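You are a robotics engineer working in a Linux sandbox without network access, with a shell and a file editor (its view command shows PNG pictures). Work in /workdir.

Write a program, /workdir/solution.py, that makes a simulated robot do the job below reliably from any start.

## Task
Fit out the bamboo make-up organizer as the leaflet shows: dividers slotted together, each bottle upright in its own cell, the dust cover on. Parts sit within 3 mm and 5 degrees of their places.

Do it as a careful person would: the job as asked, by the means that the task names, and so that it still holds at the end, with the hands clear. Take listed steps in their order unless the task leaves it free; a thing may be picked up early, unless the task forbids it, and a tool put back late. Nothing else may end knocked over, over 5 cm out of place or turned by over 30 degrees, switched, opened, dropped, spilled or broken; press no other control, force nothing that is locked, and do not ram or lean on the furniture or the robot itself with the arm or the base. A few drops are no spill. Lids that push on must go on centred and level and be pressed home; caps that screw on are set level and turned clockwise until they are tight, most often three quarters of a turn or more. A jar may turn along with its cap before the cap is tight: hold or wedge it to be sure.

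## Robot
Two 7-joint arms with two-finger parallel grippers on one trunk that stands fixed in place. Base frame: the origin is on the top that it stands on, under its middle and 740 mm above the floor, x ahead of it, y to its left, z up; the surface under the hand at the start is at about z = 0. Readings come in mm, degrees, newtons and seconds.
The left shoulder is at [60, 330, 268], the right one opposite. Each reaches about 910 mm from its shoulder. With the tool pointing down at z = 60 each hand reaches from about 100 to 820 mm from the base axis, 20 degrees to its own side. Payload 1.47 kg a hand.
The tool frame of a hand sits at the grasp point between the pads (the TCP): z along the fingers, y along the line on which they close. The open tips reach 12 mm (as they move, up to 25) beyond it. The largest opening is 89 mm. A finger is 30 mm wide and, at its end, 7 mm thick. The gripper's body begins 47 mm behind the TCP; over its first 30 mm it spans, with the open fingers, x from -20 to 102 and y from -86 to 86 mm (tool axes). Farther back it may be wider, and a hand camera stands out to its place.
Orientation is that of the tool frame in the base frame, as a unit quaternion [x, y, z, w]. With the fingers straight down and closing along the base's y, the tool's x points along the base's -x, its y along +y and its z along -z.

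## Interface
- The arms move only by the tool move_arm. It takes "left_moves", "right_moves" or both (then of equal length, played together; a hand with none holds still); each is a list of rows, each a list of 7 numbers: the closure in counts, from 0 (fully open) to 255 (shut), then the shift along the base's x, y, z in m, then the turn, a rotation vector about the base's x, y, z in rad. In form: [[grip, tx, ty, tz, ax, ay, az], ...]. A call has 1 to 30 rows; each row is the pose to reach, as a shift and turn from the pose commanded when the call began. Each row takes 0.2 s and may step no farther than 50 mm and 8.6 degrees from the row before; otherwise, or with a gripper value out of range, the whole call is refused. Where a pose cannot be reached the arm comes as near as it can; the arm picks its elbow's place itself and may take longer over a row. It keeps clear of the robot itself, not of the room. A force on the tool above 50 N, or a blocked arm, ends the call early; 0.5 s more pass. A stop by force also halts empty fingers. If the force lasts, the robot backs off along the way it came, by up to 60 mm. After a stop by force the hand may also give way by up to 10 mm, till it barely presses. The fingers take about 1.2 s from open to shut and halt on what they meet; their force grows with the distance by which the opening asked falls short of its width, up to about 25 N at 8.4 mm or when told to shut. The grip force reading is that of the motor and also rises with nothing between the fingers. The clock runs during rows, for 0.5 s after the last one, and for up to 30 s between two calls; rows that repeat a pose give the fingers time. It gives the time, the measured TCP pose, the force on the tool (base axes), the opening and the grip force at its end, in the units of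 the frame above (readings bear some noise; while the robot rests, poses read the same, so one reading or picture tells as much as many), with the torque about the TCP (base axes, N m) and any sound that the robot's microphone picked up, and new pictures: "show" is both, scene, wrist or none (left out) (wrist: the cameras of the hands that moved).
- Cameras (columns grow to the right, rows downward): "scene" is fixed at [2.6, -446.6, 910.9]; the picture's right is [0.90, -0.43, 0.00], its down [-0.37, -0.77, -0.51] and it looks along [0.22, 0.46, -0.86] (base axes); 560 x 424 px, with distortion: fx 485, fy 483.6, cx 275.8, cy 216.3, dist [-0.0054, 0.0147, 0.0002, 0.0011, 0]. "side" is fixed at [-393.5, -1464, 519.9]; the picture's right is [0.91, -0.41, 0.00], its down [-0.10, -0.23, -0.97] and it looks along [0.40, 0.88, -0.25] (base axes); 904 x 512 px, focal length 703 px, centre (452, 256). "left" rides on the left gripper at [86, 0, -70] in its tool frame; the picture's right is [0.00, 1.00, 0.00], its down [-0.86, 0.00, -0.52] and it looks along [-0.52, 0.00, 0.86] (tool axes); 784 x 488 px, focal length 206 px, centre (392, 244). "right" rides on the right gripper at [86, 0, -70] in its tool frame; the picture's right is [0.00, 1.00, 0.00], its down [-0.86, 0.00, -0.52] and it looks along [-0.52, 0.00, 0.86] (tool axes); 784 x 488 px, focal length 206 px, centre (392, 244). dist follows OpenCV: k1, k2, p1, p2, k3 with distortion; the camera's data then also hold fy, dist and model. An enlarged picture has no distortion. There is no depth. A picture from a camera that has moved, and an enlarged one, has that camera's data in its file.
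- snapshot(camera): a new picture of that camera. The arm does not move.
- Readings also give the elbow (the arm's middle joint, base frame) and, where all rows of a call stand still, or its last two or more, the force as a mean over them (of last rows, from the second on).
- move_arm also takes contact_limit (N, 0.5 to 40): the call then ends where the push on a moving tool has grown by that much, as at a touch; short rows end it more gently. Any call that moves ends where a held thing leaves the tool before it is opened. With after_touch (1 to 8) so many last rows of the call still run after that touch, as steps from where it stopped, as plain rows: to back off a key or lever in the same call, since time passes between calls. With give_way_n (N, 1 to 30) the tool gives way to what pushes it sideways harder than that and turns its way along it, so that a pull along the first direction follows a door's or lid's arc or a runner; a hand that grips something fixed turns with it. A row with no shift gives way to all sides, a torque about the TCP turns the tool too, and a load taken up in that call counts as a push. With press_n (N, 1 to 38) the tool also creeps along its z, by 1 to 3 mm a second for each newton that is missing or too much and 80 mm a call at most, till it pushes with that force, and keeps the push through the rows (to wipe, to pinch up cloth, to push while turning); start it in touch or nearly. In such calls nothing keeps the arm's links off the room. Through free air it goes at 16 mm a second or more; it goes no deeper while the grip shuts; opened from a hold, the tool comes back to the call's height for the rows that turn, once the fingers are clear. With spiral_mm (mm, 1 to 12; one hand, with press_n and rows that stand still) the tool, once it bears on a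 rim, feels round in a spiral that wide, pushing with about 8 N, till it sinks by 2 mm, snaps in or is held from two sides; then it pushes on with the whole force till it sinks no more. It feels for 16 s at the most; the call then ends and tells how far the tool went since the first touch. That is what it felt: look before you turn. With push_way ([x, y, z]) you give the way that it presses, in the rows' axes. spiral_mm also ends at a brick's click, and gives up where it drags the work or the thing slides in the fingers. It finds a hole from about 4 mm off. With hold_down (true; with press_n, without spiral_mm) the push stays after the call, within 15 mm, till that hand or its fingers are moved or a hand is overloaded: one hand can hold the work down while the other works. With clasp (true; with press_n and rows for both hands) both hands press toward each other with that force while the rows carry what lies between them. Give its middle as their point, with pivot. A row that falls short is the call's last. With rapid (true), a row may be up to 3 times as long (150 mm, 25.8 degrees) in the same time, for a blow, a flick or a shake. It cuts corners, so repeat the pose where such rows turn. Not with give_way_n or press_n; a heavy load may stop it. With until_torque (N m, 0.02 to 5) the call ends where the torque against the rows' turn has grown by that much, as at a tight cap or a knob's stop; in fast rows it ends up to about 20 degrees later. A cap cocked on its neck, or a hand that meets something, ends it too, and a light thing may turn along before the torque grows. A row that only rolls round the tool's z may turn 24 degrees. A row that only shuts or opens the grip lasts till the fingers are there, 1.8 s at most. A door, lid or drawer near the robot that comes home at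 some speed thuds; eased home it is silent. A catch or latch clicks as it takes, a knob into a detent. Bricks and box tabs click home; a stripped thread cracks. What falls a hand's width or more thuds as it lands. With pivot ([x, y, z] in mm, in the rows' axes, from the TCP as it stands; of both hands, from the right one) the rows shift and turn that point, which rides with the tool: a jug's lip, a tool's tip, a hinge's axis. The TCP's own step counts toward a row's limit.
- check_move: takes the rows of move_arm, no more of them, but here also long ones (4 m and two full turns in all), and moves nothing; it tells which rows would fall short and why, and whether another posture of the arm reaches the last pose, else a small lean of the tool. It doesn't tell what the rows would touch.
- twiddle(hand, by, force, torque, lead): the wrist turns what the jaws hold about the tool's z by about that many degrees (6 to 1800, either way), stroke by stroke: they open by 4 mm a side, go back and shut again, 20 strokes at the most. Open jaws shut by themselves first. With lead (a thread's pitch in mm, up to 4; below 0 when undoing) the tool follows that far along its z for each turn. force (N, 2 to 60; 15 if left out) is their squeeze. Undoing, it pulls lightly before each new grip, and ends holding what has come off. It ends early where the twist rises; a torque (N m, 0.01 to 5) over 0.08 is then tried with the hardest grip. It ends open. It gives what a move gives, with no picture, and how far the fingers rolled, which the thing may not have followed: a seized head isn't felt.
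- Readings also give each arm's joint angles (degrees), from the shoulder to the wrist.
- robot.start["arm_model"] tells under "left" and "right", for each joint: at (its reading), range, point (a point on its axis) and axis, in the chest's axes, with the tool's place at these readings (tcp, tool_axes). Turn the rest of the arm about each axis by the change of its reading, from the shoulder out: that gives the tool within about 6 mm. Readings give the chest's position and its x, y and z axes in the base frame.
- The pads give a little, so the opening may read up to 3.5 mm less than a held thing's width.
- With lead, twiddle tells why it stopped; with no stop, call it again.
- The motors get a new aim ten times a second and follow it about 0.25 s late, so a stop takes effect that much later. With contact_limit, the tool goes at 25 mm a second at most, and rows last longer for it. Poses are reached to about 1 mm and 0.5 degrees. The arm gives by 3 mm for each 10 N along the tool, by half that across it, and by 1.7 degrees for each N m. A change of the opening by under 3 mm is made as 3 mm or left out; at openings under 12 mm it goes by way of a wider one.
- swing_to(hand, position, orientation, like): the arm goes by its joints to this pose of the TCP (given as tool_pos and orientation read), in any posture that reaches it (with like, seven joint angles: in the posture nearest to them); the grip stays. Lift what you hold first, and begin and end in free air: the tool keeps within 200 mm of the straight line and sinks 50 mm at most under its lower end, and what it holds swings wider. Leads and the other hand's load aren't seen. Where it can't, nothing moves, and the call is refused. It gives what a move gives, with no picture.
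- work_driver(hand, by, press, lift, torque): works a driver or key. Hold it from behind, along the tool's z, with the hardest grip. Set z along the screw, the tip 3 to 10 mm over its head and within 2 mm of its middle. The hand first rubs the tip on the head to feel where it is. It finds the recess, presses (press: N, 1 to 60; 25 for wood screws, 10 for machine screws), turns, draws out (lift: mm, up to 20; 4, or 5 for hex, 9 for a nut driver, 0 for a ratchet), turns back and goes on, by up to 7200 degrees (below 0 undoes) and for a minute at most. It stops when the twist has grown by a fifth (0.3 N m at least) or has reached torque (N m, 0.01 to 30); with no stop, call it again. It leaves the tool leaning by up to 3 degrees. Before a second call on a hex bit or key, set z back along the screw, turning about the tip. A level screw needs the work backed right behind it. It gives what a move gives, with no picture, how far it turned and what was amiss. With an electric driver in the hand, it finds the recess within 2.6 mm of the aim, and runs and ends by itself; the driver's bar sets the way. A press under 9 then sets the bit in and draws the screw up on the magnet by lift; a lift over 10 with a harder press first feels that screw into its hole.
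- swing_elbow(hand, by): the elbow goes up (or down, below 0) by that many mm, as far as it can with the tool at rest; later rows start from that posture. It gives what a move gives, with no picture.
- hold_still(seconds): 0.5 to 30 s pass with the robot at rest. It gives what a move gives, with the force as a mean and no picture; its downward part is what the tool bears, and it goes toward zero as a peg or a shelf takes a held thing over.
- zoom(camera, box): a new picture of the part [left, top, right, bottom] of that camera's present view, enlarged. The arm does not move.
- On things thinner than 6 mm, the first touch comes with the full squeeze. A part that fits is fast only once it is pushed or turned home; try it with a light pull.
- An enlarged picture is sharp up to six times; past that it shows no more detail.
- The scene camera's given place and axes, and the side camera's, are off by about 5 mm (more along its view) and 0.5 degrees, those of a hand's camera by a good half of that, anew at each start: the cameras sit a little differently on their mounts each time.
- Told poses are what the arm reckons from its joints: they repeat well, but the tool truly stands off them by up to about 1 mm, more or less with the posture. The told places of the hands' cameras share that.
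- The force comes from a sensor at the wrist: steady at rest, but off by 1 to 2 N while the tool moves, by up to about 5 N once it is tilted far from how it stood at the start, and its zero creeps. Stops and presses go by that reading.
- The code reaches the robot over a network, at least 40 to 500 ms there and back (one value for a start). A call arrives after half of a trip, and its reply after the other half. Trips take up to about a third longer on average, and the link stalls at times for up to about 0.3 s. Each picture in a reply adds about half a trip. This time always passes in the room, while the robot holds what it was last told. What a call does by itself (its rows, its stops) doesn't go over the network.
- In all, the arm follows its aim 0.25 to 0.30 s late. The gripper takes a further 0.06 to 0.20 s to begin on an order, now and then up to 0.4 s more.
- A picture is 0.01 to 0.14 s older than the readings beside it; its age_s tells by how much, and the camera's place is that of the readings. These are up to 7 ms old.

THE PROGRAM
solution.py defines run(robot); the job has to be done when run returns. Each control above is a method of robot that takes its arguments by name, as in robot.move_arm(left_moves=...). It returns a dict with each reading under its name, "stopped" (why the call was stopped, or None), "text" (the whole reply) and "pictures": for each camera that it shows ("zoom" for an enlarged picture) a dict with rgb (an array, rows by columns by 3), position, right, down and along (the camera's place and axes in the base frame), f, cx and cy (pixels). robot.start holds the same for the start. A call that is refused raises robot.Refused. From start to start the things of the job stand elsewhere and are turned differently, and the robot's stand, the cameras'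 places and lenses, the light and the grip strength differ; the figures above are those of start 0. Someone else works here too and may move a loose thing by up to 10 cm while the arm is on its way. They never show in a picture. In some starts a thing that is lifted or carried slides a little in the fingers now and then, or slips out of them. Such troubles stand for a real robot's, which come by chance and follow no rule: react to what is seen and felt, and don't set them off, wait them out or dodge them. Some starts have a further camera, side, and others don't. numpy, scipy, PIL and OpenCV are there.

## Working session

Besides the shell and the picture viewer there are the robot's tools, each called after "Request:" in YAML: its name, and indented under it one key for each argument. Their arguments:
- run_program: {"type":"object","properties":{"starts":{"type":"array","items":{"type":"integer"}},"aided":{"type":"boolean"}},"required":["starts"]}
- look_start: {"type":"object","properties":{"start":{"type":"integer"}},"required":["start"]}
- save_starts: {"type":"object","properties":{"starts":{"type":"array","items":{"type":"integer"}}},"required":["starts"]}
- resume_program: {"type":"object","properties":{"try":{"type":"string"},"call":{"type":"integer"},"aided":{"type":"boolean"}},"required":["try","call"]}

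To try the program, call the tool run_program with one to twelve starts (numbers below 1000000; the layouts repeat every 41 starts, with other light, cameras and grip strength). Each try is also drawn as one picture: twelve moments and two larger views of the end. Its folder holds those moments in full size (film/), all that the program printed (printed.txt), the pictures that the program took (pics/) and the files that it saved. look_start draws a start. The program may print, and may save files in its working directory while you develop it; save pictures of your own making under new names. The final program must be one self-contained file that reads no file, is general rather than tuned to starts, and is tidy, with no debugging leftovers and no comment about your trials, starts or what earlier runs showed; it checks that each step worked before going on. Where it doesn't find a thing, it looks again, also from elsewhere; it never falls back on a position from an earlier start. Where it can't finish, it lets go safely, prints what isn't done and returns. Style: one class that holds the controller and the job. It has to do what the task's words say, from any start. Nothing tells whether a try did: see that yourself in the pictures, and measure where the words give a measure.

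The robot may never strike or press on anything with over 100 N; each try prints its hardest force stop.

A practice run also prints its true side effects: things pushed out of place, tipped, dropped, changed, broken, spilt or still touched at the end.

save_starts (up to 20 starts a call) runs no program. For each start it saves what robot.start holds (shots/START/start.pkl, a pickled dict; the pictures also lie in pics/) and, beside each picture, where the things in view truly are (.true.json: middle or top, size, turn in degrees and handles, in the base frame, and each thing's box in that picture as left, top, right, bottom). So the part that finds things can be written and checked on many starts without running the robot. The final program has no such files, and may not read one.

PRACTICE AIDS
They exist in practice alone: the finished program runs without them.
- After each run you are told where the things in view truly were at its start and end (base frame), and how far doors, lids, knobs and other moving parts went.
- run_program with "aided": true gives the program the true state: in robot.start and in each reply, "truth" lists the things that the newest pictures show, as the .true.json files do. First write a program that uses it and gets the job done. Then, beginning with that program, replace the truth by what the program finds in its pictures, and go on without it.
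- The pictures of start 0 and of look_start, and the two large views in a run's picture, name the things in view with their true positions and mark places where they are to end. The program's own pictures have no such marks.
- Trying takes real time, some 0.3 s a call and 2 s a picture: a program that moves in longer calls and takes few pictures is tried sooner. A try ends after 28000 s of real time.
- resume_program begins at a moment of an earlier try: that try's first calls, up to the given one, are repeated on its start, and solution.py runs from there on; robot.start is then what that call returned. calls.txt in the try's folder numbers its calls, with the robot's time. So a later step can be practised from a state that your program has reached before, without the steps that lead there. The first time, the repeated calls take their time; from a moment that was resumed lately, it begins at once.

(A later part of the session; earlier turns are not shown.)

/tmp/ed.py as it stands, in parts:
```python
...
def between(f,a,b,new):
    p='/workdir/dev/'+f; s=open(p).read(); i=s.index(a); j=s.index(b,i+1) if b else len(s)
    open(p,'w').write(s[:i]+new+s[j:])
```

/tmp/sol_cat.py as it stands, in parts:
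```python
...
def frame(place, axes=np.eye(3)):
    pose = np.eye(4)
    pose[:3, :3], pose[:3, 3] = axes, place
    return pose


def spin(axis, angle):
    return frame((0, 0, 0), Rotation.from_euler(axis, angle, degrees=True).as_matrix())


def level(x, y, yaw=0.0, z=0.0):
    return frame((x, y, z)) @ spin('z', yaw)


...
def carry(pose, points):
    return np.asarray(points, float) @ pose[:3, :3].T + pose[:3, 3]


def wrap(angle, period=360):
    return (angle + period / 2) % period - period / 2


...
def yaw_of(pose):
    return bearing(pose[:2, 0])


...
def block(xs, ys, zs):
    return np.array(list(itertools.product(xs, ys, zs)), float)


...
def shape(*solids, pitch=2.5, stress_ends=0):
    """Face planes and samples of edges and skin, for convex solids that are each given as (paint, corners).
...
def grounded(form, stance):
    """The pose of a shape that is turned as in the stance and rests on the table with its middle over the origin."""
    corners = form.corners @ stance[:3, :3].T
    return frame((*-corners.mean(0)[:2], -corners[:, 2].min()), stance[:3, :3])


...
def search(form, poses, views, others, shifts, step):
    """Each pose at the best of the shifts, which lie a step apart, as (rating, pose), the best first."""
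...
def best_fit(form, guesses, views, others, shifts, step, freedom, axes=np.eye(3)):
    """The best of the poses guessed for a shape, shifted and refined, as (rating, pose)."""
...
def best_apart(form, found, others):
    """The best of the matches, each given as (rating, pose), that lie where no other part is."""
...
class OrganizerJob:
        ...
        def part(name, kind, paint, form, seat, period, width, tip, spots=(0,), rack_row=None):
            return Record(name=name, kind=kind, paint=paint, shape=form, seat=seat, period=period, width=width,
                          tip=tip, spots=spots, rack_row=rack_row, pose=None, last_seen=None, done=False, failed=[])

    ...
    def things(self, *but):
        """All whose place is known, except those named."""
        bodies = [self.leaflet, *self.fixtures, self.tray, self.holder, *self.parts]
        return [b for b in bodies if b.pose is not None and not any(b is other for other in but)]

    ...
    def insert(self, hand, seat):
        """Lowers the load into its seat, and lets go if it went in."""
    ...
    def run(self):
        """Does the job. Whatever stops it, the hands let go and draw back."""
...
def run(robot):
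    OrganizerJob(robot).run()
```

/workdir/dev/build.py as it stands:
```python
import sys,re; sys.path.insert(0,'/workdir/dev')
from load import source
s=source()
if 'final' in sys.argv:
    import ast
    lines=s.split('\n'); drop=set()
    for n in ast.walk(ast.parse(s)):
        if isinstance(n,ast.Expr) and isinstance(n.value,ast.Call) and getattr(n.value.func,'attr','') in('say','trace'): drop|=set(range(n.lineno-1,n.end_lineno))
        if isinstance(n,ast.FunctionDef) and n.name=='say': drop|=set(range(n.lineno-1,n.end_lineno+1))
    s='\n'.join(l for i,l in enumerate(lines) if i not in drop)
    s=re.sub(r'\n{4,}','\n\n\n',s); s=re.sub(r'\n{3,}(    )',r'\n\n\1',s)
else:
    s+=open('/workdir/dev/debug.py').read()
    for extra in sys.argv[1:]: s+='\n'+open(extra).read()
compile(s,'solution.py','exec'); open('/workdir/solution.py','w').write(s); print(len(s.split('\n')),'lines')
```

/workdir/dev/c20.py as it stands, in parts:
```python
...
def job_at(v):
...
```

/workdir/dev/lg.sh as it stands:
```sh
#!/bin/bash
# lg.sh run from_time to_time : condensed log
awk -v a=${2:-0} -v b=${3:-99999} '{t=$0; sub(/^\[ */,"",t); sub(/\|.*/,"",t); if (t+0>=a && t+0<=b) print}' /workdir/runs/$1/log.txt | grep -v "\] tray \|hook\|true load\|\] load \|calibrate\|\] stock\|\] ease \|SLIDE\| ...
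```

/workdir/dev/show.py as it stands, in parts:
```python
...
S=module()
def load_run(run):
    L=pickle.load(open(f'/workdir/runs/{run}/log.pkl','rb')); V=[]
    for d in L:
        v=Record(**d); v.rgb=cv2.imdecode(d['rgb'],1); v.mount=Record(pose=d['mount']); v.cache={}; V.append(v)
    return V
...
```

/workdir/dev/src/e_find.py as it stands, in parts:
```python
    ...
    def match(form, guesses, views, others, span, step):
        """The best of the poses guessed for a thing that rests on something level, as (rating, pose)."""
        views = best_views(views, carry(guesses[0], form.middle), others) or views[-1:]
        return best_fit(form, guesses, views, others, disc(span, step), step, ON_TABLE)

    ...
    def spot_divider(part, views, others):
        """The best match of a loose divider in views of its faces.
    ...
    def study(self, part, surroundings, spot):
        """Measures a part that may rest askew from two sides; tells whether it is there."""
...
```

View /tmp/m.png

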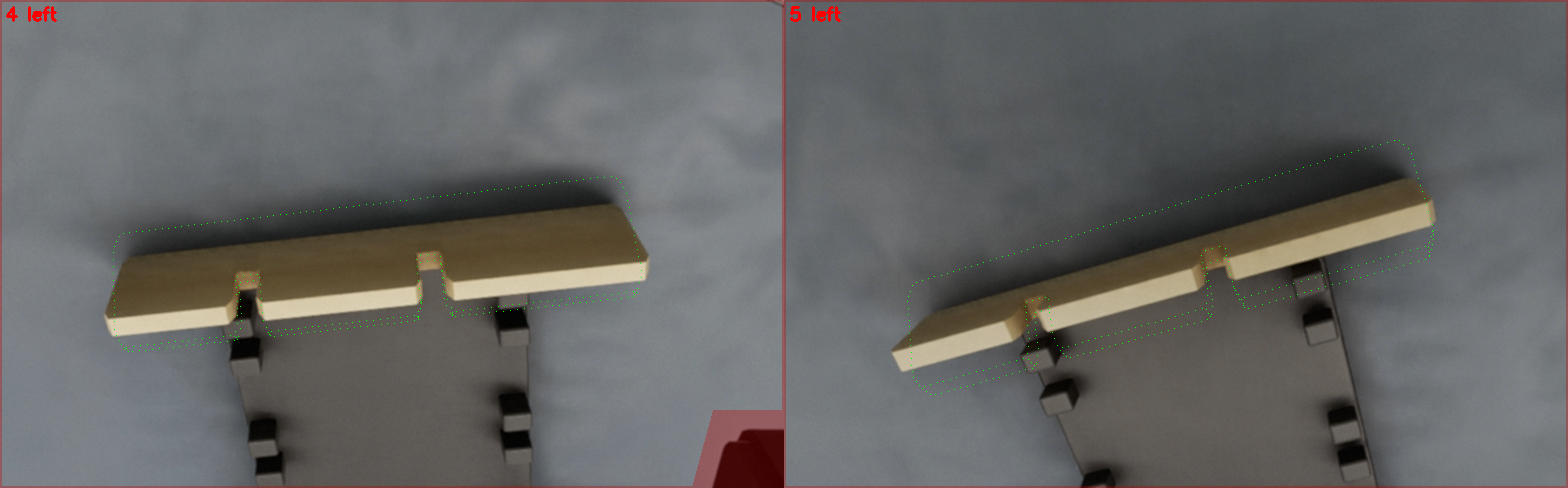

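```bash
cd /workdir && cat dev/c29.py; cat dev/c20.py; nproc; sed -n '/^def search/,/^def best_views/p' dev/src/c_vision.py | head -150
```

```text
"""offline divider studies, chosen cases"""
import sys,re,glob,time; sys.path.insert(0,'/workdir/dev')
from c20 import *
from multiprocessing import Pool
CASES={'037_start107':(25,58),'037_start108':(27,54,56,66,68,73),'037_start110':(40,70,75),'037_start111':(25,),'037_start109':(25,70)}
def one(run):
    V=load_run(run); name=None
    for l in open(f'/workdir/runs/{run}/log.txt'):
        m=re.search(r'(?:find|plan|PLAN|recheck) ((?:long|short) divider \d|\w+ \w+)',l)
        if m: name=m[1]
        m=re.match(r'.*\|v(\d+)\] study',l)
        if m and int(m[1]) in CASES[run]:
            i=int(m[1]); J=job_at(V[i]); p=[p for p in J.parts if p.name==name][0]
            t0=time.process_time(); score,pose=J.spot_divider(p,V[i-1:i+1],J.things(p))
            c=S.carry(pose,p.shape.middle); ts=[t for t in V[i].truth if name.split()[0] in t['name'] and 'divider' in t['name']]
            t=min(ts,key=lambda t:norm(c-t['centre'])); z=S.carry(pose,p.shape.corners)[:,2]
            tilt=np.degrees(np.arccos(pose[2,2].clip(-1,1))); e=[*(t['centre']-c)@S.spin('z',S.yaw_of(pose))[:3,:3],tilt-t['tilt']]
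            print(run[:3]+run[9:],i,name,'%.2f'%score,np.round(e,1),'tilt',t['tilt'],t['foot_top_z'],np.round([z.min(),z.max()]),'%.1fs'%(time.process_time()-t0),flush=True)
            V[i].cache.clear(); V[i-1].cache.clear()
if __name__=='__main__': Pool(2).map(one,sorted(CASES,key=lambda r:-len(CASES[r])),1)
"""offline re-find of dropped parts"""
import sys,re,glob,ast,time; sys.path.insert(0,'/workdir/dev')
from show import *
from numpy.linalg import norm,inv
def job_at(v):
    J=S.OrganizerJob.__new__(S.OrganizerJob); J.parts=J.list_parts()
    J.hands=[Record(name=n,side=s,shoulder=np.array([60.,330*s,268]),load=None) for n,s in(('left',1),('right',-1))]
    J.fixtures=[Record(shape=S.POST,pose=np.eye(4))]+[Record(shape=S.PILLAR,pose=S.frame(h.shoulder*(1,1,0))) for h in J.hands]
    J.leaflet=Record(shape=S.LEAFLET,pose=v.leaflet); J.tray=Record(shape=S.TRAY,pose=v.poses['tray']); J.holder=Record(shape=S.HOLDER,pose=v.holder); J.table=v.table
    for p in J.parts:
        p.pose=v.poses.get(p.name)
        if p.name not in v.racked: p.rack_row=None
    return J
def cases(pattern='023_*'):
    for d in sorted(glob.glob('/workdir/runs/'+pattern)):
        run=d.split('/')[-1]; V=None
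        for l in open(d+'/log.txt'):
            m=re.match(r'.*\|v(\d+)\] landed (.*) from \[(.*?)\] (-?\d+) (\[.*)',l)
            if m:
                V=V or load_run(run)
                yield run,V,int(m[1]),m[2],S.level(*map(float,m[3].split()),int(m[4]),100),ast.literal_eval(m[5])
if __name__=='__main__':
  want=sys.argv[1] if len(sys.argv)>1 else ''; ok=0;n=0
  for run,V,i,name,last,ts in cases():
    if not re.search(want,name): continue
    J=job_at(V[i]); p=[p for p in J.parts if p.name==name][0]; p.last_seen=last; p.pose=None
    t0=time.process_time(); score,pose=J.spot_fallen(p,[V[i]],J.things(p))
    c=S.carry(pose,p.shape.middle); t=min(ts,key=lambda t:norm(c-t[0]))
    dy=S.wrap(S.yaw_of(pose)-t[1],p.period) if p.period and t[2]<20 else 0
    good=norm(c-t[0])<9 and abs(dy)<12 and S.stands(pose)==(t[2]<35); ok+=good; n+=1
    if not good or score<.6: print(run[4:],i,name,'%.2f'%score,(c-t[0]).round(),'dyaw %.0f'%dy,'tilt',t[2],S.stands(pose),'GOOD' if good else '','%.1fs'%(time.process_time()-t0))
    V[i].cache.clear()
  print(ok,n)
2
def search(form, poses, views, others, shifts, step):
    """Each pose at the best of the shifts, which lie a step apart, as (rating, pose), the best first."""
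    found = []
    for pose in poses:
        ratings = rate_shifts(Record(shape=form, pose=pose), shifts, views, others, step)
        found.append((ratings.max(), frame(shifts[ratings.argmax()]) @ pose))
    return sorted(found, key=first_of, reverse=True)


def nearest_edges(view, pixels, normals, depth, reach, lines):
    """Offset along the normal, in pixels, and strength of the clearest step, or bright line, within the reach."""
    octave = octave_for(view, depth, 1.2 if lines else reach / 4)
    scale = 2 ** octave
    width = np.maximum(reach * view.focal / depth / scale, 1.2)[:, None]
    steps = np.arange(-np.ceil(width.max()) - 3, np.ceil(width.max()) + 3.1, 0.5)
    line = pixels[:, None] + scale * steps[:, None] * normals[:, None]
    along = scale * normals[:, None, ::-1] * (1, -1)
    image = (threads if lines else colours)(view, octave)
    profile = sum(sample(image, line + k * along, octave) for k in (-1.5, -0.5, 0.5, 1.5)) / 4
    if lines:
        answer = np.maximum(profile[:, 4:-4] - np.maximum(profile[:, :-8], profile[:, 8:]), 0)
    else:
        answer = norm(profile[:, 5:-3] - profile[:, 3:-5], axis=2) / np.sqrt(3)
    before, here, after, steps = answer[:, :-2], answer[:, 1:-1], answer[:, 2:], steps[5:-5]
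    peaks = np.where((here >= before) & (here > after), here, 0)
    best = np.arange(len(pixels)), (np.sqrt(peaks) * np.exp(-0.5 * (steps / width) ** 2)).argmax(1)
    bend = np.minimum(before[best] - 2 * here[best] + after[best], -1e-6)
    return scale * (steps[best[1]] + 0.25 * np.clip((before[best] - after[best]) / bend, -2, 2)), peaks[best]


def fit(body, views, others, freedom, reach=4.0, axes=np.eye(3), mount=None):
    """Moves the body till its edges lie on those in the views, and tells which share of them then does.

    The freedom gives how far it may plausibly shift along and turn about the axes. With a mount, the place of
    the camera on its hand is fitted too.
    """
    spread = np.maximum(np.r_[freedom, MOUNT_PLAY if mount else ()], 1e-5)
    moved, share = np.zeros(len(spread)), 0.0
    for near in np.geomspace(reach, 0.5, 7):
        pivot = frame(carry(body.pose, body.shape.middle), axes)
        rows, misses, weights, met, total = [], [], [], 0.0, 0.0
        for view in views:
            samples = outline(view, body, others)
            inside = sample(uncovered(view), project(view, samples[0])[0]) > 0.99
            points, directions, lengths, lines = (s[inside] for s in samples)
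            if len(points) < 5:
                continue
            pixels, depth, normals = across(view, points, directions)
            offset, strength = nearest_edges(view, pixels, normals, depth, near, False)
            if lines.any():
                offset, strength = np.where(lines, nearest_edges(view, pixels, normals, depth, near, True),
                                            (offset, strength))
            eye, grain = eye_of(view), depth / view.focal
            push = np.c_[normals, -(normals * (pixels - view.centre)).sum(1) / view.focal] @ eye[:3, :3].T
            row = [sign * np.c_[push @ at[:3, :3], np.radians(np.cross(points - at[:3, 3], push)) @ at[:3, :3]]
                   for sign, at in [(1, pivot)] + [(-1, eye)] * bool(mount)]
            miss, slack = offset * grain, np.maximum(near, 1.2 * grain)
            rows.append(np.hstack(row))
            misses.append(miss)
            weights.append(lengths / 5 * strength / (strength + 4) / (1 + (2 * miss / slack) ** 2) ** 2
                           / (0.04 + (0.4 * grain) ** 2))
            met += lengths[(abs(miss) < 1.3 * slack) & (strength > 1.5)].sum()
            total += lengths.sum()
        if total < 30:
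            return 0.0
        rows, misses, weights = np.vstack(rows), np.hstack(misses), np.hstack(weights)
        change = np.linalg.solve(rows.T @ (rows * weights[:, None]) + np.diag(spread ** -2),
                                 rows.T @ (weights * misses) - moved / spread ** 2)
        moved += change
        body.pose = pivot @ twist(change[:6]) @ inv(pivot) @ body.pose
        if mount:
            mount.pose = mount.pose @ twist(change[6:])
        share = met / total
    return share


def paint_map(paint, grid, views, others):
    """The mean likeness to the paint at points, over the views that cover them."""
    total, seen = np.zeros(len(grid), np.float32), np.zeros(len(grid), np.float32)
    for view in views:
        pixels, depth = project(view, grid)
        covered = np.flatnonzero((sample(uncovered(view), pixels) > 0.5) & (depth < 700))
        if len(covered):
            match = likeness(view, paint, pixels[covered])
            match[match > 0.05] *= in_sight(view, grid[covered[match > 0.05]], others)
            total[covered] += match
            seen[covered] += 1
    return total / np.maximum(seen, 1)


def table_outline(views):
    """The convex outline of the table top."""
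    xs, ys = np.arange(-300, 900, 10), np.arange(-800, 800, 10)
    grid = block(xs, ys, [0])
    match = sum(paint_map(paint, grid, views, []) for paint in TABLE_PAINTS)
    mask = (match > 0.7).reshape(len(xs), len(ys)).astype(np.uint8)
    _, labels = cv2.connectedComponents(cv2.morphologyEx(mask, cv2.MORPH_OPEN, np.ones((5, 5))))
    top = labels.ravel() == 1 + np.bincount(labels.ravel(), minlength=2)[1:].argmax()
    return ConvexHull(grid[top, :2]).equations


def within(outline_planes, points, margin):
    return (points[..., :2] @ outline_planes[:, :2].T + outline_planes[:, 2]).max(-1) < -margin


def colour_spots(paint, height, radius, views, others, table, count):
    """The likeliest places on the table for a patch of this paint, seen at this height."""
    pitch = max(4.0, radius / 5)
    xs, ys = np.arange(-200, 800, pitch), np.arange(-750, 750, pitch)
    grid = block(xs, ys, [height])
    mean = (paint_map(paint, grid, views, others) * within(table, grid, 35)).reshape(len(xs), len(ys))
    near, far = (cv2.GaussianBlur(mean, (0, 0), k * radius / pitch) for k in (0.6, 1.5))
    patch, spots = (near - far).ravel(), []
    while len(spots) < count and patch.max() > 0.02:
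        spots.append(grid[patch.argmax(), :2])
        patch[norm(grid[:, :2] - spots[-1], axis=1) < 1.6 * radius] = 0
    return spots


def best_views(views, place, others, count=3):
```

```bash
cd /workdir && cat dev/debug.py | head -120; grep -c "true study" runs/*/log.txt | grep -v ":0"
```

```text
# ================================================================ development hooks
import pickle, re, time, traceback
np.set_printoptions(precision=2, suppress=True, linewidth=200)
LOG = open('log.txt', 'w')


def true_pose(t, part):
    return level(*t['centre'][:2], t['yaw'], t['foot_top_z'][0])


def true_for(truth, part):
    word = {'divider': part.name.split()[0], 'cover': 'cover'}.get(part.kind, part.paint)
    kind = {'divider': 'divider', 'cover': 'cover'}.get(part.kind, part.kind)
    ts = [t for t in truth or () if word in t['name'] and kind in t['name']]
    at = part.pose[:3, 3] if part.pose is not None else np.zeros(3)
    return min(ts, key=lambda t: norm(np.array(t['centre']) - at), default=None)


class Dev(OrganizerJob):
    def __init__(self, robot):
        self.log, self.truth, self.t0, self.events = [], None, time.process_time(), []
        super().__init__(robot)

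    def say(self, *words):
        line = ' '.join(['[%4.0f|c%d|v%d]' % (self.reading['time_s'], sum(self.robot.calls.values()), len(self.log) - 1),
                         *['%.2f' % w if isinstance(w, float) else str(w) for w in words]])
        print(line, file=LOG, flush=True)
        if str(words[0]).isupper():
            self.events.append(line[:90])

    def view_from(self, hand, picture):
        v = super().view_from(hand, picture)
        if hasattr(self, 'parts'):
            self.log.append(dict(rgb=cv2.imencode('.jpg', v.rgb, [cv2.IMWRITE_JPEG_QUALITY, 98, cv2.IMWRITE_JPEG_SAMPLING_FACTOR, cv2.IMWRITE_JPEG_SAMPLING_FACTOR_444])[1], told=v.told, mount=hand.mount.pose.copy(), focal=v.focal, centre=v.centre,
                                 tool=v.tool, opening=v.opening, hand=hand.name, load=hand.load and hand.load.name,
                                 time=self.reading['time_s'], truth=self.truth, poses={
                                     getattr(b, 'name', 'tray'): b.pose.copy() for b in [self.tray, *self.parts] if b.pose is not None},
                                 racked=[p.name for p in self.racked()], table=self.table,
                                 leaflet=self.leaflet.pose, holder=self.holder.pose))
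        return v

    def play(self, hand, poses, **options):
        load = hand.load
        ok = super().play(hand, poses, **options)
        if not ok:
            self.say('DROP' if load and not hand.load else 'SHORT', hand.name, self.reading['stopped'], untwist(inv(poses[-1]) @ hand.tool), hand.gap, hand.force)
        sound = [l for l in self.reading['text'].split('\n') if 'ound' in l or 'thud' in l or 'heard' in l]
        if sound:
            self.say('SOUND', sound)
        return ok

    def lose(self, part):
        self.say('LOSE', part.name, part.pose[:3, 3], true_for(self.truth, part))
        super().lose(part)

    def trace(self, hand, bottom, push):
        self.steps = getattr(self, 'steps', []) + ['%.1f:%.1f,%.1f,%.1f' % (hand.tool[2, 3] - bottom, *(push[:2] @ hand.tool[:2, :2]), push[2])] * int(norm(push) > 1.3)

    def ease_down(self, hand, bottom, rest):
        self.steps = []
        super().ease_down(hand, bottom, rest)
        left = hand.tool[2, 3] - bottom
        self.say('ease' if abs(left) < 2.5 else 'EASE', 'left %.1f' % left, ' '.join(self.steps))

    def measure_load(self, hand, slid=12):
        ok, just_gripped = super().measure_load(hand, slid), not slid
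        t = true_for(self.truth, hand.load)
        if just_gripped:
            self.hold0 = hand.hold
        if t and not stands(hand.load.pose):
            self.say('  true lying', t['centre'], carry(hand.load.pose, hand.load.shape.middle), 'tilt', t['tilt'], np.degrees(np.arccos(hand.load.pose[2, 2].clip(-1, 1))))
        if t and stands(hand.load.pose):
            off = (np.array(t['centre']) - carry(hand.load.pose, hand.load.shape.middle)) @ hand.tool[:3, :3]
            drift = (np.array(t['centre']) - carry(hand.tool @ self.hold0, hand.load.shape.middle)) @ hand.tool[:3, :3]
            if norm(drift) > 2.6 or t['tilt'] > 2:
                self.say('SLIDE', hand.load.name, drift, 'tilt', t['tilt'], 'yaw', wrap(t['yaw'] - yaw_of(hand.tool @ self.hold0), 180))
            self.say('  true load' if norm(off) < 3.5 else 'LOADOFF', off, 'yaw', wrap(t['yaw'] - yaw_of(hand.load.pose), 180), 'tilt', t['tilt'], 'gap', hand.gap)
        return ok

    def study(self, part, *more):
        ok = super().study(part, *more)
        t = true_for(self.truth, part)
        if t:
            self.say('  true study', (np.array(t['centre']) - carry(part.pose, part.shape.middle)) @ spin('z', yaw_of(part.pose))[:3, :3], 'yaw', wrap(t['yaw'] - yaw_of(part.pose), part.period or 1), 'tilt', t['tilt'], np.degrees(np.arccos(part.pose[2, 2].clip(-1, 1))))
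        return ok

    def take_stock(self):
        super().take_stock()
        self.say('stock', {getattr(b, 'name', 'tray'): (*b.pose[:2, 3].round().astype(int).tolist(), round(yaw_of(b.pose))) for b in [self.tray, *self.parts]})

    def watch(self, truth):
        old, self.truth = getattr(self, 'known', []), truth
        busy = [p for p in self.parts if p is getattr(self, 'current', None) and p.name in getattr(self, 'gripped', ())]
        for t in truth:
            same = [o for o in old if o['name'] == t['name']]
            d = min((norm(np.subtract(o['centre'], t['centre'])) for o in same), default=0)
            if d > 4 and not any(p.kind in t['name'] for p in busy) and len(same) == 1 + ('divider' in t['name'] and 'holder' not in t['name']):
                self.say('MOVED', t['name'][:14], t['centre'], 'by %.0f' % d, 'tilt', t['tilt'], 'yaw', t['yaw'], same[0]['yaw'])
        self.known = truth + [o for o in old if not any(t['name'] == o['name'] for t in truth)]

    def pick(self, part, plan):
        self.current, self.hold0 = part, inv(plan.pinch)
        return super().pick(part, plan)

    def set_fingers(self, hand, opening):
        if opening == 0:
            self.gripped = [self.current.name]
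        return super().set_fingers(hand, opening)

    def verdict(self):
        tray = [t for t in self.truth or () if t['name'] == 'bamboo organizer']
        if not tray:
            return ''
        T, bad, worst = level(*tray[0]['centre'][:2], tray[0]['yaw']), [], [0, 0]
        for part in self.parts:
            keep, part.pose = part.pose, T @ part.seat
            t = true_for(self.truth, part)
            if t is None:
runs/025_start0/log.txt:6
runs/025_start42/log.txt:7
runs/025_start45/log.txt:3
runs/025_start46/log.txt:4
runs/025_start52/log.txt:5
runs/025_start60/log.txt:10
runs/027_start0/log.txt:4
runs/027_start42/log.txt:6
runs/027_start45/log.txt:7
runs/027_start46/log.txt:2
runs/028_start79/log.txt:3
runs/028_start84/log.txt:2
runs/028_start85/log.txt:9
runs/029_start79/log.txt:8
runs/030_start79/log.txt:1
runs/030_start94/log.txt:1
runs/030_start96/log.txt:12
runs/032_start96/log.txt:2
runs/037_start107/log.txt:12
runs/037_start108/log.txt:13
runs/037_start109/log.txt:5
runs/037_start110/log.txt:5
runs/037_start111/log.txt:9
runs/037_start112/log.txt:4
runs/038_start107/log.txt:12
runs/038_start108/log.txt:20
runs/038_start111/log.txt:6
runs/038_start112/log.txt:5
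runs/039_start108/log.txt:3
runs/040_start108/log.txt:2
runs/041_start113/log.txt:7
runs/041_start114/log.txt:19
runs/041_start116/log.txt:7
runs/041_start119/log.txt:12
runs/041_start121/log.txt:4
runs/041_start135/log.txt:1
runs/042_start114/log.txt:5
```

```bash
cd /workdir && sed -n '/^def best_views/,$p' dev/src/c_vision.py; sed -n '/^def rate_shifts/,/^def search/p' dev/src/c_vision.py; grep -h "true study" runs/038*/log.txt runs/039*/log.txt runs/04*/log.txt | awk '{print $0}' | sed 's/ \+/ /g' | awk '{t=$(NF-1); e=$NF; d=t-e; if (d<0) d=-d; if (d>6) print}' | head -30; grep -h "\] study" runs/038*/log.txt runs/039*/log.txt runs/04*/log.txt | awk '{print $(NF-1)}' | sort | uniq -c | tr '\n' ';'
```

```text
def best_views(views, place, others, count=3):
    """The views that show the surroundings of a place most fully and finely."""
    points, rated = place + block((-20, 20), (-20, 20), (0, 25)), []
    for view in views:
        pixels, depth = project(view, points)
        share = (sample(uncovered(view), pixels) * in_sight(view, points, others)).mean()
        if share > 0.3:
            rated.append((share ** 2 * min(view.focal / depth.mean(), 2), view))
    return [view for _, view in sorted(rated, key=first_of, reverse=True)[:count]]


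def rating(body, views, others, step=2.5):
    return float(rate_shifts(body, np.zeros((1, 3)), views, others, step)[0])


def best_fit(form, guesses, views, others, shifts, step, freedom, axes=np.eye(3)):
    """The best of the poses guessed for a shape, shifted and refined, as (rating, pose)."""
    best = 0.0, guesses[0]
    for _, pose in search(form, guesses, views, others, shifts, step)[:3]:
        body = Record(shape=form, pose=pose)
        fit(body, views, others, freedom, 1.3 * step, axes)
        best = max(best, (rating(body, views, others, min(step, 2.5)), body.pose), key=first_of)
    return best


def best_apart(form, found, others):
    """The best of the matches, each given as (rating, pose), that lie where no other part is."""
    taken = np.array([carry(other.pose, other.shape.middle) for other in others
                      if other.shape is not TRAY and other.shape is not HOLDER])
    apart = min(20, 2.5 * np.ptp(form.box, axis=0).min())
    return max(((score, pose) for score, pose in found
                if norm(taken - carry(pose, form.middle), axis=1).min() > apart), key=first_of, default=(0, np.eye(4)))


def fit_mount(body, views, others, mount):
    """Fits a camera's mount along with the pose of a thing on the table; tells which share of its edges is met.

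    Each view is first matched alone, since the mount may be off by as much as lies between parallel edges.
    """
    start, corners, seen = body.pose, body.shape.corners, []
    guesses = [start @ level(0, 0, yaw, z) for yaw in (-1.5, 0, 1.5) for z in (-8, -4, 0, 4, 8)]
    for view in views:
        _, pose = best_fit(body.shape, guesses, [view], others, disc(16, 1.5), 1.5, (8, 8, 4, 0, 0, 8))
        seen.append(project(view, carry(pose, corners)))

    def misses(unknown):
        mount.pose, body.pose = twist(unknown[:6]), start @ level(*unknown[6:])
        gaps = [(project(view, carry(body.pose, corners))[0] - pixels) * depth[:, None] / view.focal
                for view, (pixels, depth) in zip(views, seen)]
        return np.r_[np.ravel(gaps), unknown[:6] / MOUNT_PLAY]

    misses(least_squares(misses, np.zeros(9), loss='soft_l1').x)
    return fit(body, views, others, ON_TABLE, 2.5, mount=mount)
def rate_shifts(body, shifts, views, others, step):
    """For each shift of the body, from 0 to 1, how well edges and colours in the views bear it out."""
    edge_sum = edge_count = paint_sum = paint_count = 1e-6
    for view in views:
        samples = outline(view, body, others)
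        points, directions, lengths, lines = (s[::1 + len(s) // 160] for s in samples)
        if len(points) < 5:
            continue
        pixels, depth, normals = across(view, points + shifts[:, None], directions)
        octave = octave_for(view, depth, step / 2)
        xx, xy, yy = np.moveaxis(sample(slopes(view, octave), pixels, octave), -1, 0)
        over = np.maximum(xx * normals[..., 0] ** 2 + 2 * xy * normals.prod(-1) + yy * normals[..., 1] ** 2, 0)
        strength = np.maximum(np.sqrt(over) - np.sqrt(np.maximum(xx + yy - over, 0)), 0)
        if lines.any():
            octave = octave_for(view, depth, 1.2)
            left, mid, right = (sample(threads(view, octave), pixels + k * 2 ** octave * normals, octave)
                                for k in (-2, 0, 2))
            strength = np.where(lines, 2 * np.maximum(mid - np.maximum(left, right), 0), strength)
        weight = sample(uncovered(view), pixels) * lengths / lengths.sum()
        edge_sum = edge_sum + (weight * strength / (strength + 4)).sum(1)
        edge_count = edge_count + weight.sum(1)
        points, paints = skin_in_sight(view, body, others)
        for paint in set(paints):
            pixels, _ = project(view, points[paints == paint] + shifts[:, None])
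            weight = sample(uncovered(view), pixels) / len(points)
            paint_sum = paint_sum + (weight * likeness(view, paint, pixels)).sum(1)
            paint_count = paint_count + weight.sum(1)
    floor = np.full(len(shifts), 0.6)
    return 0.7 * edge_sum / np.maximum(edge_count, floor) + 0.3 * paint_sum / np.maximum(paint_count, floor)


def search(form, poses, views, others, shifts, step):
[1056|c439|v71] true study [-4.25 -5.74 11.54] yaw -179.85 tilt 90 48.64
[ 778|c383|v68] true study [-0.65 -1.05 -0.84] yaw 179.76 tilt 146 33.93
[1073|c527|v92] true study [-0.67 -0.88 -0.98] yaw 179.68 tilt 145 34.12
[1223|c575|v100] true study [-0.77 -1.03 -0.56] yaw 179.73 tilt 145 34.27
[1333|c591|v104] true study [-0.49 -1.09 -0.65] yaw 179.68 tilt 145 34.21
[1443|c607|v108] true study [-0.67 -0.98 -0.7 ] yaw 179.68 tilt 145 34.22
[1553|c623|v112] true study [-0.7 -1.08 -0.53] yaw 179.69 tilt 145 34.31
[ 713|c32|v5] true study [ 0.34 -0.24 -0.54] yaw 0.04 tilt 180 0.67
[ 620|c338|v68] true study [0.18 6.1 1. ] yaw -0.14 tilt 148 171.30
[1128|c33|v5] true study [-0.74 -4.01 -0.38] yaw 179.53 tilt 180 13.11
      1 0.46;      1 0.49;      1 0.58;      1 0.59;      5 0.64;      2 0.65;      3 0.69;      2 0.70;      7 0.72;      3 0.73;      7 0.74;      5 0.75;      4 0.76;      7 0.77;      4 0.78;      1 0.79;      4 0.80;      2 0.81;      9 0.82;     10 0.83;      5 0.84;      6 0.85;      9 0.86;      1 0.87;      3 0.88;
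```

```bash
cd /workdir && sed -n '/^def shape/,/^def [a-z_]*(.*$/p' dev/src/a_geometry.py | head -60; cat dev/ed.py; cat dev/load.py | head -40
```

```text
def shape(*solids, pitch=2.5, stress_ends=0):
    """Face planes and samples of edges and skin, for convex solids that are each given as (paint, corners).

    Clear solids hide nothing and show no edges; a seam's edges show as bright lines. Where solids of one paint
    join there is no edge. A long thin shape may have its short edges count for more.
    """
    hulls = [(paint, corners, ConvexHull(corners)) for paint, corners in solids]
    planes, edges, skin, paints, cloud = [], [], [], [], []
    rng = np.random.default_rng(0)
    for paint, corners, hull in hulls:
        own, triangles = hull_edges(corners, hull, pitch), corners[hull.simplices]
        area = norm(np.cross(triangles[:, 1] - triangles[:, 0], triangles[:, 2] - triangles[:, 0]), axis=1) / 2
        picks = rng.choice(len(area), int(area.sum() / pitch ** 2) + 1, p=area / area.sum())
        spots = np.einsum('nk,nkd->nd', rng.dirichlet((1, 1, 1), len(picks)), triangles[picks])
        cloud += [own[:, :3], spots]
        for faces in (h.equations for p, _, h in hulls if p == paint and h is not hull):
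            own = own[(own[:, :3] @ faces[:, :3].T + faces[:, 3]).max(1) > 0.01]
        own[:, 12] *= 1 + stress_ends * (abs(own[:, 3]) < 0.9)
        if paint != 'clear':
            edges.append(np.c_[own, np.full(len(own), paint == 'seam')])
        if paint not in ('clear', 'seam'):
            planes.append(np.unique(hull.equations.round(5), axis=0))
            skin.append(np.c_[spots, hull.equations[picks, :3]][::4])
            paints += [paint] * len(skin[-1])
    corners, cloud = np.vstack([c for _, c in solids]), np.vstack(cloud)
    low, high = corners.min(0), corners.max(0)
    return Record(planes=planes, edges=np.vstack(edges), skin=np.vstack(skin), paints=np.array(paints),
                  cloud=cloud[np.unique(cloud // (2 * pitch), axis=0, return_index=True)[1]],
                  box=np.array([low, high]), corners=block(*zip(low, high)), middle=(low + high) / 2,
                  radius=norm(high - low) / 2)


def grounded(form, stance):
import re
def sub(f,a,b,n=1):
    p='/workdir/dev/'+f; s=open(p).read()
    assert s.count(a)>=1,(f,a[:60]); assert n!=1 or s.count(a)==1,('many',f,a[:60])
    open(p,'w').write(s.replace(a,b))
def between(f,a,b,new):
    p='/workdir/dev/'+f; s=open(p).read(); i=s.index(a); j=s.index(b,i+1) if b else len(s)
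    open(p,'w').write(s[:i]+new+s[j:])
import glob,pickle,numpy as np,cv2,sys
from types import SimpleNamespace as Record
def source(): return '\n'.join(open(f).read() for f in sorted(glob.glob('/workdir/dev/src/*.py')))
def module():
    import types
    m=types.ModuleType('sol'); open('/tmp/sol_cat.py','w').write(source()); exec(compile(source(),'/tmp/sol_cat.py','exec'),m.__dict__); return m
TRUTH=pickle.load(open('/workdir/dev/truth.pkl','rb'))
SURVEY=(12,26,36,11,23,4,20,34,6,25)
np.set_printoptions(precision=2,suppress=True,linewidth=160)
def mkview(S,v,mounts,reading=None,hand=None):
    from scipy.spatial.transform import Rotation as R
    r=reading or v['reading']; h=hand or v['cam']
    told=S.frame(v['position'],R.from_matrix(np.array([v['right'],v['down'],v['along']]).T).as_matrix())
    tool=S.frame(r[h+'_tool_pos'],R.from_quat(r[h+'_orientation']).as_matrix())
    return Record(rgb=v['rgb'],told=told,mount=mounts[h],focal=v['f'],centre=np.array([v['cx'],v['cy']])-.5,tool=tool,opening=r[h+'_opening'],cache={},hand=h,tag=v.get('tag'))
def newmounts(): return {h:Record(pose=np.eye(4)) for h in('left','right')}
def overlay(S,view,bodies,others=(),scale=1,col=(0,255,0),im=None):
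    if im is None:
        im=view.rgb[...,::-1].copy(); m=S.uncovered(view)<.5; im[m]=im[m]*.7+(0,0,60)
        im=cv2.resize(im,None,fx=scale,fy=scale,interpolation=cv2.INTER_CUBIC)
    for b in bodies:
        P=S.outline(view,b,[o for o in others if o is not b])[0]; uv,d=S.project(view,P)
        for u in ((uv+.5)*scale).astype(int):
            if 0<=u[0]<im.shape[1] and 0<=u[1]<im.shape[0]: im[u[1],u[0]]=col
    return im
def true_of(s,word): return [t for t in TRUTH[s] if word in t['name']]
```

```bash
cd /workdir/dev && cat > /tmp/e.py <<'EOF'
from ed import *
between('src/e_find.py','''        form, middle = part.shape, frame(part.shape.middle)
        start = level(*carry(part.pose, form.middle)''','''    def study(''','''        form, middle = part.shape, frame(part.shape.middle)
        plate = shape((part.paint, form.corners), pitch=1.7, stress_ends=3)
        start = level(*carry(part.pose, form.middle)[:2], yaw_of(part.pose))
        axes = start[:3, :3]
        shifts, found = block(range(-12, 13, 4), range(-21, 22, 3), range(0, 43, 3)) @ axes.T, []
        for roll in range(0, 180, 30):
            guesses = [start @ grounded(form, spin('ZYX', turn))
                       for turn in block(range(-6, 7, 3), range(-28, 29, 4), [roll])]
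            _, pose = best_fit(plate, guesses, views, others, shifts, 3, (4, 4, 4, 10, 4, 4), axes)
            guesses = [pose @ middle @ spin('x', more) @ inv(middle) for more in range(-15, 16, 5)]
            found.append(best_fit(plate, guesses, views, others, block([0], range(-4, 5), range(-4, 5)) @ axes.T, 1,
                                  (2, 2, 2, 4, 2, 2), axes))
        flips = [np.eye(4)] + [spin(axis, 180) for axis in 'xyz']
        found = [best_fit(form, [pose @ middle @ flip @ inv(middle)], views, others,
                          block(range(-18, 19), (-1, 0, 1), (-1, 0, 1)) @ pose[:3, :3].T, 1, (2, 2, 2, 4, 2, 2), axes)
                 for _, pose in found for flip in flips]
        return best_apart(form, found, others)

''')
EOF
PYTHONPATH=. python3 /tmp/e.py
cat > c37.py <<'EOF'
"""offline divider studies, all distinct logged cases"""
import sys,re,glob,time; sys.path.insert(0,'/workdir/dev')
from c20 import *
from multiprocessing import Pool
def one(run):
    V=load_run(run); name=None; seen=[]; out=[]
    L=open(f'/workdir/runs/{run}/log.txt').read().split('\n')
    for k,l in enumerate(L):
        m=re.search(r'(?:find|plan|PLAN|recheck|PICKED|BACK|LOSE) ((?:long|short) divider \d|\w+ \w+)',l)
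        if m: name=m[1]
        m=re.match(r'.*\|v(\d+)\] study (\S+) 2',l)
        if not m: continue
        nm=name
        if nm is None:
            nm=[re.search(r'plan ((?:long|short) divider \d)',x) for x in L[k:]]; nm=[x[1] for x in nm if x][0]
        if 'divider' not in nm: continue
        i=int(m[1]); J=job_at(V[i]); p=[p for p in J.parts if p.name==nm][0]
        if p.pose is None or p.rack_row is not None: continue
        c0=S.carry(p.pose,p.shape.middle); ts=[t for t in V[i].truth if nm.split()[0] in t['name'] and 'divider' in t['name']]
        if not ts: continue
        t=min(ts,key=lambda t:norm(c0-t['centre'])); key=np.r_[t['centre'],t['tilt']]
        if norm(c0-t['centre'])>40 or any(norm(key-s)<3 for s in seen): continue
        seen.append(key)
        t0=time.process_time(); score,pose=J.spot_divider(p,V[i-1:i+1],J.things(p))
        c=S.carry(pose,p.shape.middle)
        tilt=np.degrees(np.arccos(pose[2,2].clip(-1,1))); e=[*(t['centre']-c)@S.spin('z',S.yaw_of(pose))[:3,:3],tilt-t['tilt'],S.wrap(t['yaw']-S.yaw_of(pose),p.period)]
        bad=norm(e[:3])>2.5 or abs(e[3])>6 or abs(e[4])>4
        print('BAD' if bad else 'ok ',run[:3]+run[9:],i,nm,'%.2f was %s'%(score,m[2]),np.round(e,1),'tilt',t['tilt'],'%.0fs'%(time.process_time()-t0),flush=True)
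        V[i].cache.clear(); V[i-1].cache.clear()
if __name__=='__main__':
    runs=[d.split('/')[-1] for pat in sys.argv[1:] for d in sorted(glob.glob('/workdir/runs/'+pat))]
    Pool(2).map(one,runs,1)
EOF
cd /workdir; (OMP_NUM_THREADS=1 timeout 3000 python3 dev/c37.py '042*' '040*' '041*' '038*' '037*' > /tmp/c37.txt 2>&1 &) ; sleep 420; cat /tmp/c37.txt
```

```text
ok  042114 1 short divider 2 0.87 was 0.87 [ 0.1  0.2 -0.8  0.4  0.4] tilt 138 51s
ok  040108 1 long divider 2 0.77 was 0.77 [ 0.2  0.4 -1.   0.1 -0.3] tilt 129 51s
ok  042114 5 short divider 2 0.74 was 0.69 [-0.   0.5 -0.2 -0.1 -0.4] tilt 180 53s
ok  040108 5 long divider 2 0.76 was 0.59 [ 0.2 -0.1 -0.6 -0.1  0.1] tilt 180 55s
ok  042114 14 short divider 2 0.83 was 0.83 [-0.3  0.3 -0.2 -3.4 -0.4] tilt 90 54s
ok  041113 25 long divider 1 0.73 was 0.72 [-0.2  1.6 -1.   0.8  0.9] tilt 117 56s
ok  042114 19 short divider 2 0.84 was 0.84 [ 0.7  0.2 -0.7 -1.6  0.1] tilt 90 54s
BAD 041113 36 long divider 1 0.00 was 0.72 [ 24.9  27.  -13.1  31.5   6.2] tilt 0 51s
ok  042114 24 short divider 2 0.73 was 0.74 [ 0.1  0.4 -0.6  0.1  0.2] tilt 0 54s
ok  041113 41 long divider 2 0.74 was 0.74 [-0.5 -0.9 -0.7  0.1 -0.3] tilt 0 51s
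ok  041113 56 short divider 1 0.79 was 0.82 [-0.8 -0.7 -0.6 -0.5  0.7] tilt 126 53s
ok  041114 25 long divider 1 0.72 was 0.72 [-0.4  0.3 -0.3  0.7 -0.3] tilt 0 55s
BAD 041113 67 short divider 1 0.00 was 0.83 [25.  27.  -7.5 31.5  7.2] tilt 0 37s
ok  041114 40 long divider 2 0.73 was 0.73 [-0.2  0.1 -0.1 -0.5  0.4] tilt 133 51s
ok  041113 72 short divider 2 0.82 was 0.82 [-0.3  1.6 -0.1  0.4 -0.4] tilt 90 53s
```

```bash
cd /workdir; W=120 dev/lg.sh 041_start113 330 520 | head -40; sleep 500; tail -n +16 /tmp/c37.txt
```

```text
[ 352|c161|v36] plan long divider 2 left spot -65.55 tilt -22.63 rolls -17.50 16.51 room 2.18 100.00
[ 358|c164|v37] recheck long divider 2 0.74 [-0.39 -0.31 -0.64]
[ 369|c170|v38] recheck long divider 2 0.58 [-0.06 0.09 0.13]
[ 372|c171|v38] grip 30.30 [ 49. -17. 21. 172. -24. 43. 2.]
[ 372|c172|v39] true lying [195, 255, 19] [195.96 254.54 19.37] tilt 117 118.98
[ 399|c183|v39] HANDOVER 5.10 30.30 [-0.9 -0.5 -0.4] [ 0.4 -0.1 -0.7]
[ 454|c217|v41] study 0.74 2
[ 454|c217|v41] true study [-0.53 -0.89 -0.74] yaw -0.29 tilt 0 0.12
[ 485|c220|v41] plan long divider 2 right spot -0.00 tilt 0.07 rolls -8.80 -47.78 room 16.69 13.00
[ 490|c223|v42] recheck long divider 2 0.76 [-0. -0.03 0.04]
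[ 498|c227|v43] recheck long divider 2 0.64 [-0. -0.19 0.07]
[ 500|c228|v43] grip 4.80 [-45. -26. 13. 178. 12. 28. 1.]
ok  041114 44 long divider 2 0.74 was 0.75 [ 0.1  0.  -0.8 -0.3  0.4] tilt 180 54s
ok  041113 77 short divider 2 0.69 was 0.69 [ 0.4  0.9 -0.5  0.2  0.4] tilt 0 55s
ok  041114 49 long divider 2 0.78 was 0.78 [ 0.3 -0.3 -0.1  0.1  0. ] tilt 90 58s
ok  041116 25 long divider 1 0.78 was 0.78 [-0.6 -0.1 -0.4  0.  -0.4] tilt 8 56s
ok  041114 59 long divider 2 0.69 was 0.69 [ 0.8  0.4 -0.1  0.4  0.2] tilt 0 54s
ok  041116 40 long divider 2 0.82 was 0.82 [ 0.5  0.3 -0.4  0.3 -0.3] tilt 0 53s
ok  041114 74 short divider 1 0.86 was 0.86 [ 0.3  0.1 -0.5  0.7  0.3] tilt 138 51s
ok  041116 55 short divider 1 0.83 was 0.83 [-0.1  0.4 -0.5 -0.2 -0.2] tilt 148 52s
BAD 041114 85 short divider 1 0.00 was 0.84 [24.9 27.4 -7.5 31.5  6.6] tilt 0 34s
BAD 041116 66 short divider 1 0.00 was 0.83 [25.4 27.9 -7.5 31.5  6.5] tilt 0 38s
ok  041119 25 long divider 1 0.72 was 0.72 [-1.1 -0.1 -0.6  0.4  0.1] tilt 0 51s
ok  041116 73 short divider 2 0.85 was 0.85 [ 0.2 -0.3 -0.2  0.3 -0.6] tilt 90 55s
ok  041119 40 long divider 2 0.81 was 0.81 [ 0.5  1.3 -0.4 -0.5  0.2] tilt 90 53s
ok  041116 78 short divider 2 0.75 was 0.75 [-0.3  0.7 -0.6  0.  -0. ] tilt 0 50s
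ok  041119 46 long divider 2 0.79 was 0.80 [ 1.2  1.2 -0.4 -0.5 -0. ] tilt 90 53s
ok  041121 25 long divider 1 0.73 was 0.73 [-0.6  0.3 -1.2  0.1 -0.7] tilt 8 53s
ok  041119 57 long divider 2 0.81 was 0.81 [-0.7 -0.9 -0.4 -0.6 -0.6] tilt 90 50s
ok  041121 40 long divider 2 0.77 was 0.77 [-0.3 -0.1 -1.3  0.4 -0.2] tilt 0 55s
ok  041119 72 long divider 2 0.83 was 0.83 [ 0.7  1.1 -0.5 -0.4  0.3] tilt 90 53s
```

```bash
cd /workdir; pkill -f c37.py; tail -n +35 /tmp/c37.txt | grep -v " 0.00 was"; cat dev/inj5.py; python3 dev/build.py dev/inj5.py
```

```text
ok  041121 56 short divider 1 0.78 was 0.78 [ 0.5 -0.2 -1.2  0.1 -0.2] tilt 8 53s
# each wanted part is let go once, at a random height of the lift
class Inj5(Dev):
    dropped = set()

    def lift(self, hand):
        part = hand.load
        loose = [p for p in self.of_kind('divider') if p is not part and p.rack_row is None and not p.done]
        if part.name in self.dropped or not WANT(part) or loose or not self.was_racked:
            return super().lift(hand)
        self.dropped.add(part.name)
        rng = np.random.default_rng(int(abs(hand.tool[0, 3]) * 1000))
        self.slide(hand, frame((*rng.normal(0, 2.5, 2), rng.uniform(45, 92))) @ hand.tool, 20)
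        if hand.load:
            hand.load, hand.opening = None, hand.width + 12
            self.play(hand, [hand.tool] * 4)
            self.set_fingers(hand, 0)
            self.lose(part)
            self.fresh = part
        return False

    def pick(self, part, plan):
        self.was_racked = part.rack_row is not None
        return super().pick(part, plan)

    def find(self, part, views):
        if getattr(self, 'fresh', None) is part:
            self.fresh = None
            ts = [t for t in self.truth if part.name.split()[0] in t['name'] and part.kind in t['name']]
            self.say('landed', part.name, 'from', part.origin[:2, 3].round(), round(yaw_of(part.origin)), [(t['centre'], t['yaw'], t['tilt'], t['foot_top_z']) for t in ts])
        return super().find(part, views)

    def install(self, part):
        if WANT(part) or part.kind == 'divider':
            try:
                super().install(part)
            except RuntimeError as e:
                self.say('FAILED', e)
                raise

    def sort_foundations(self):
        pass

    def watch(self, truth):
        self.truth = truth

    def say(self, *words):
        super().say(*words)
        self.events = [e for e in self.events if re.search('FAILED|SHORT|NO PLAN', e)]
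Dev = Inj5
WANT = lambda part: part.kind == 'divider'
2009 lines
```

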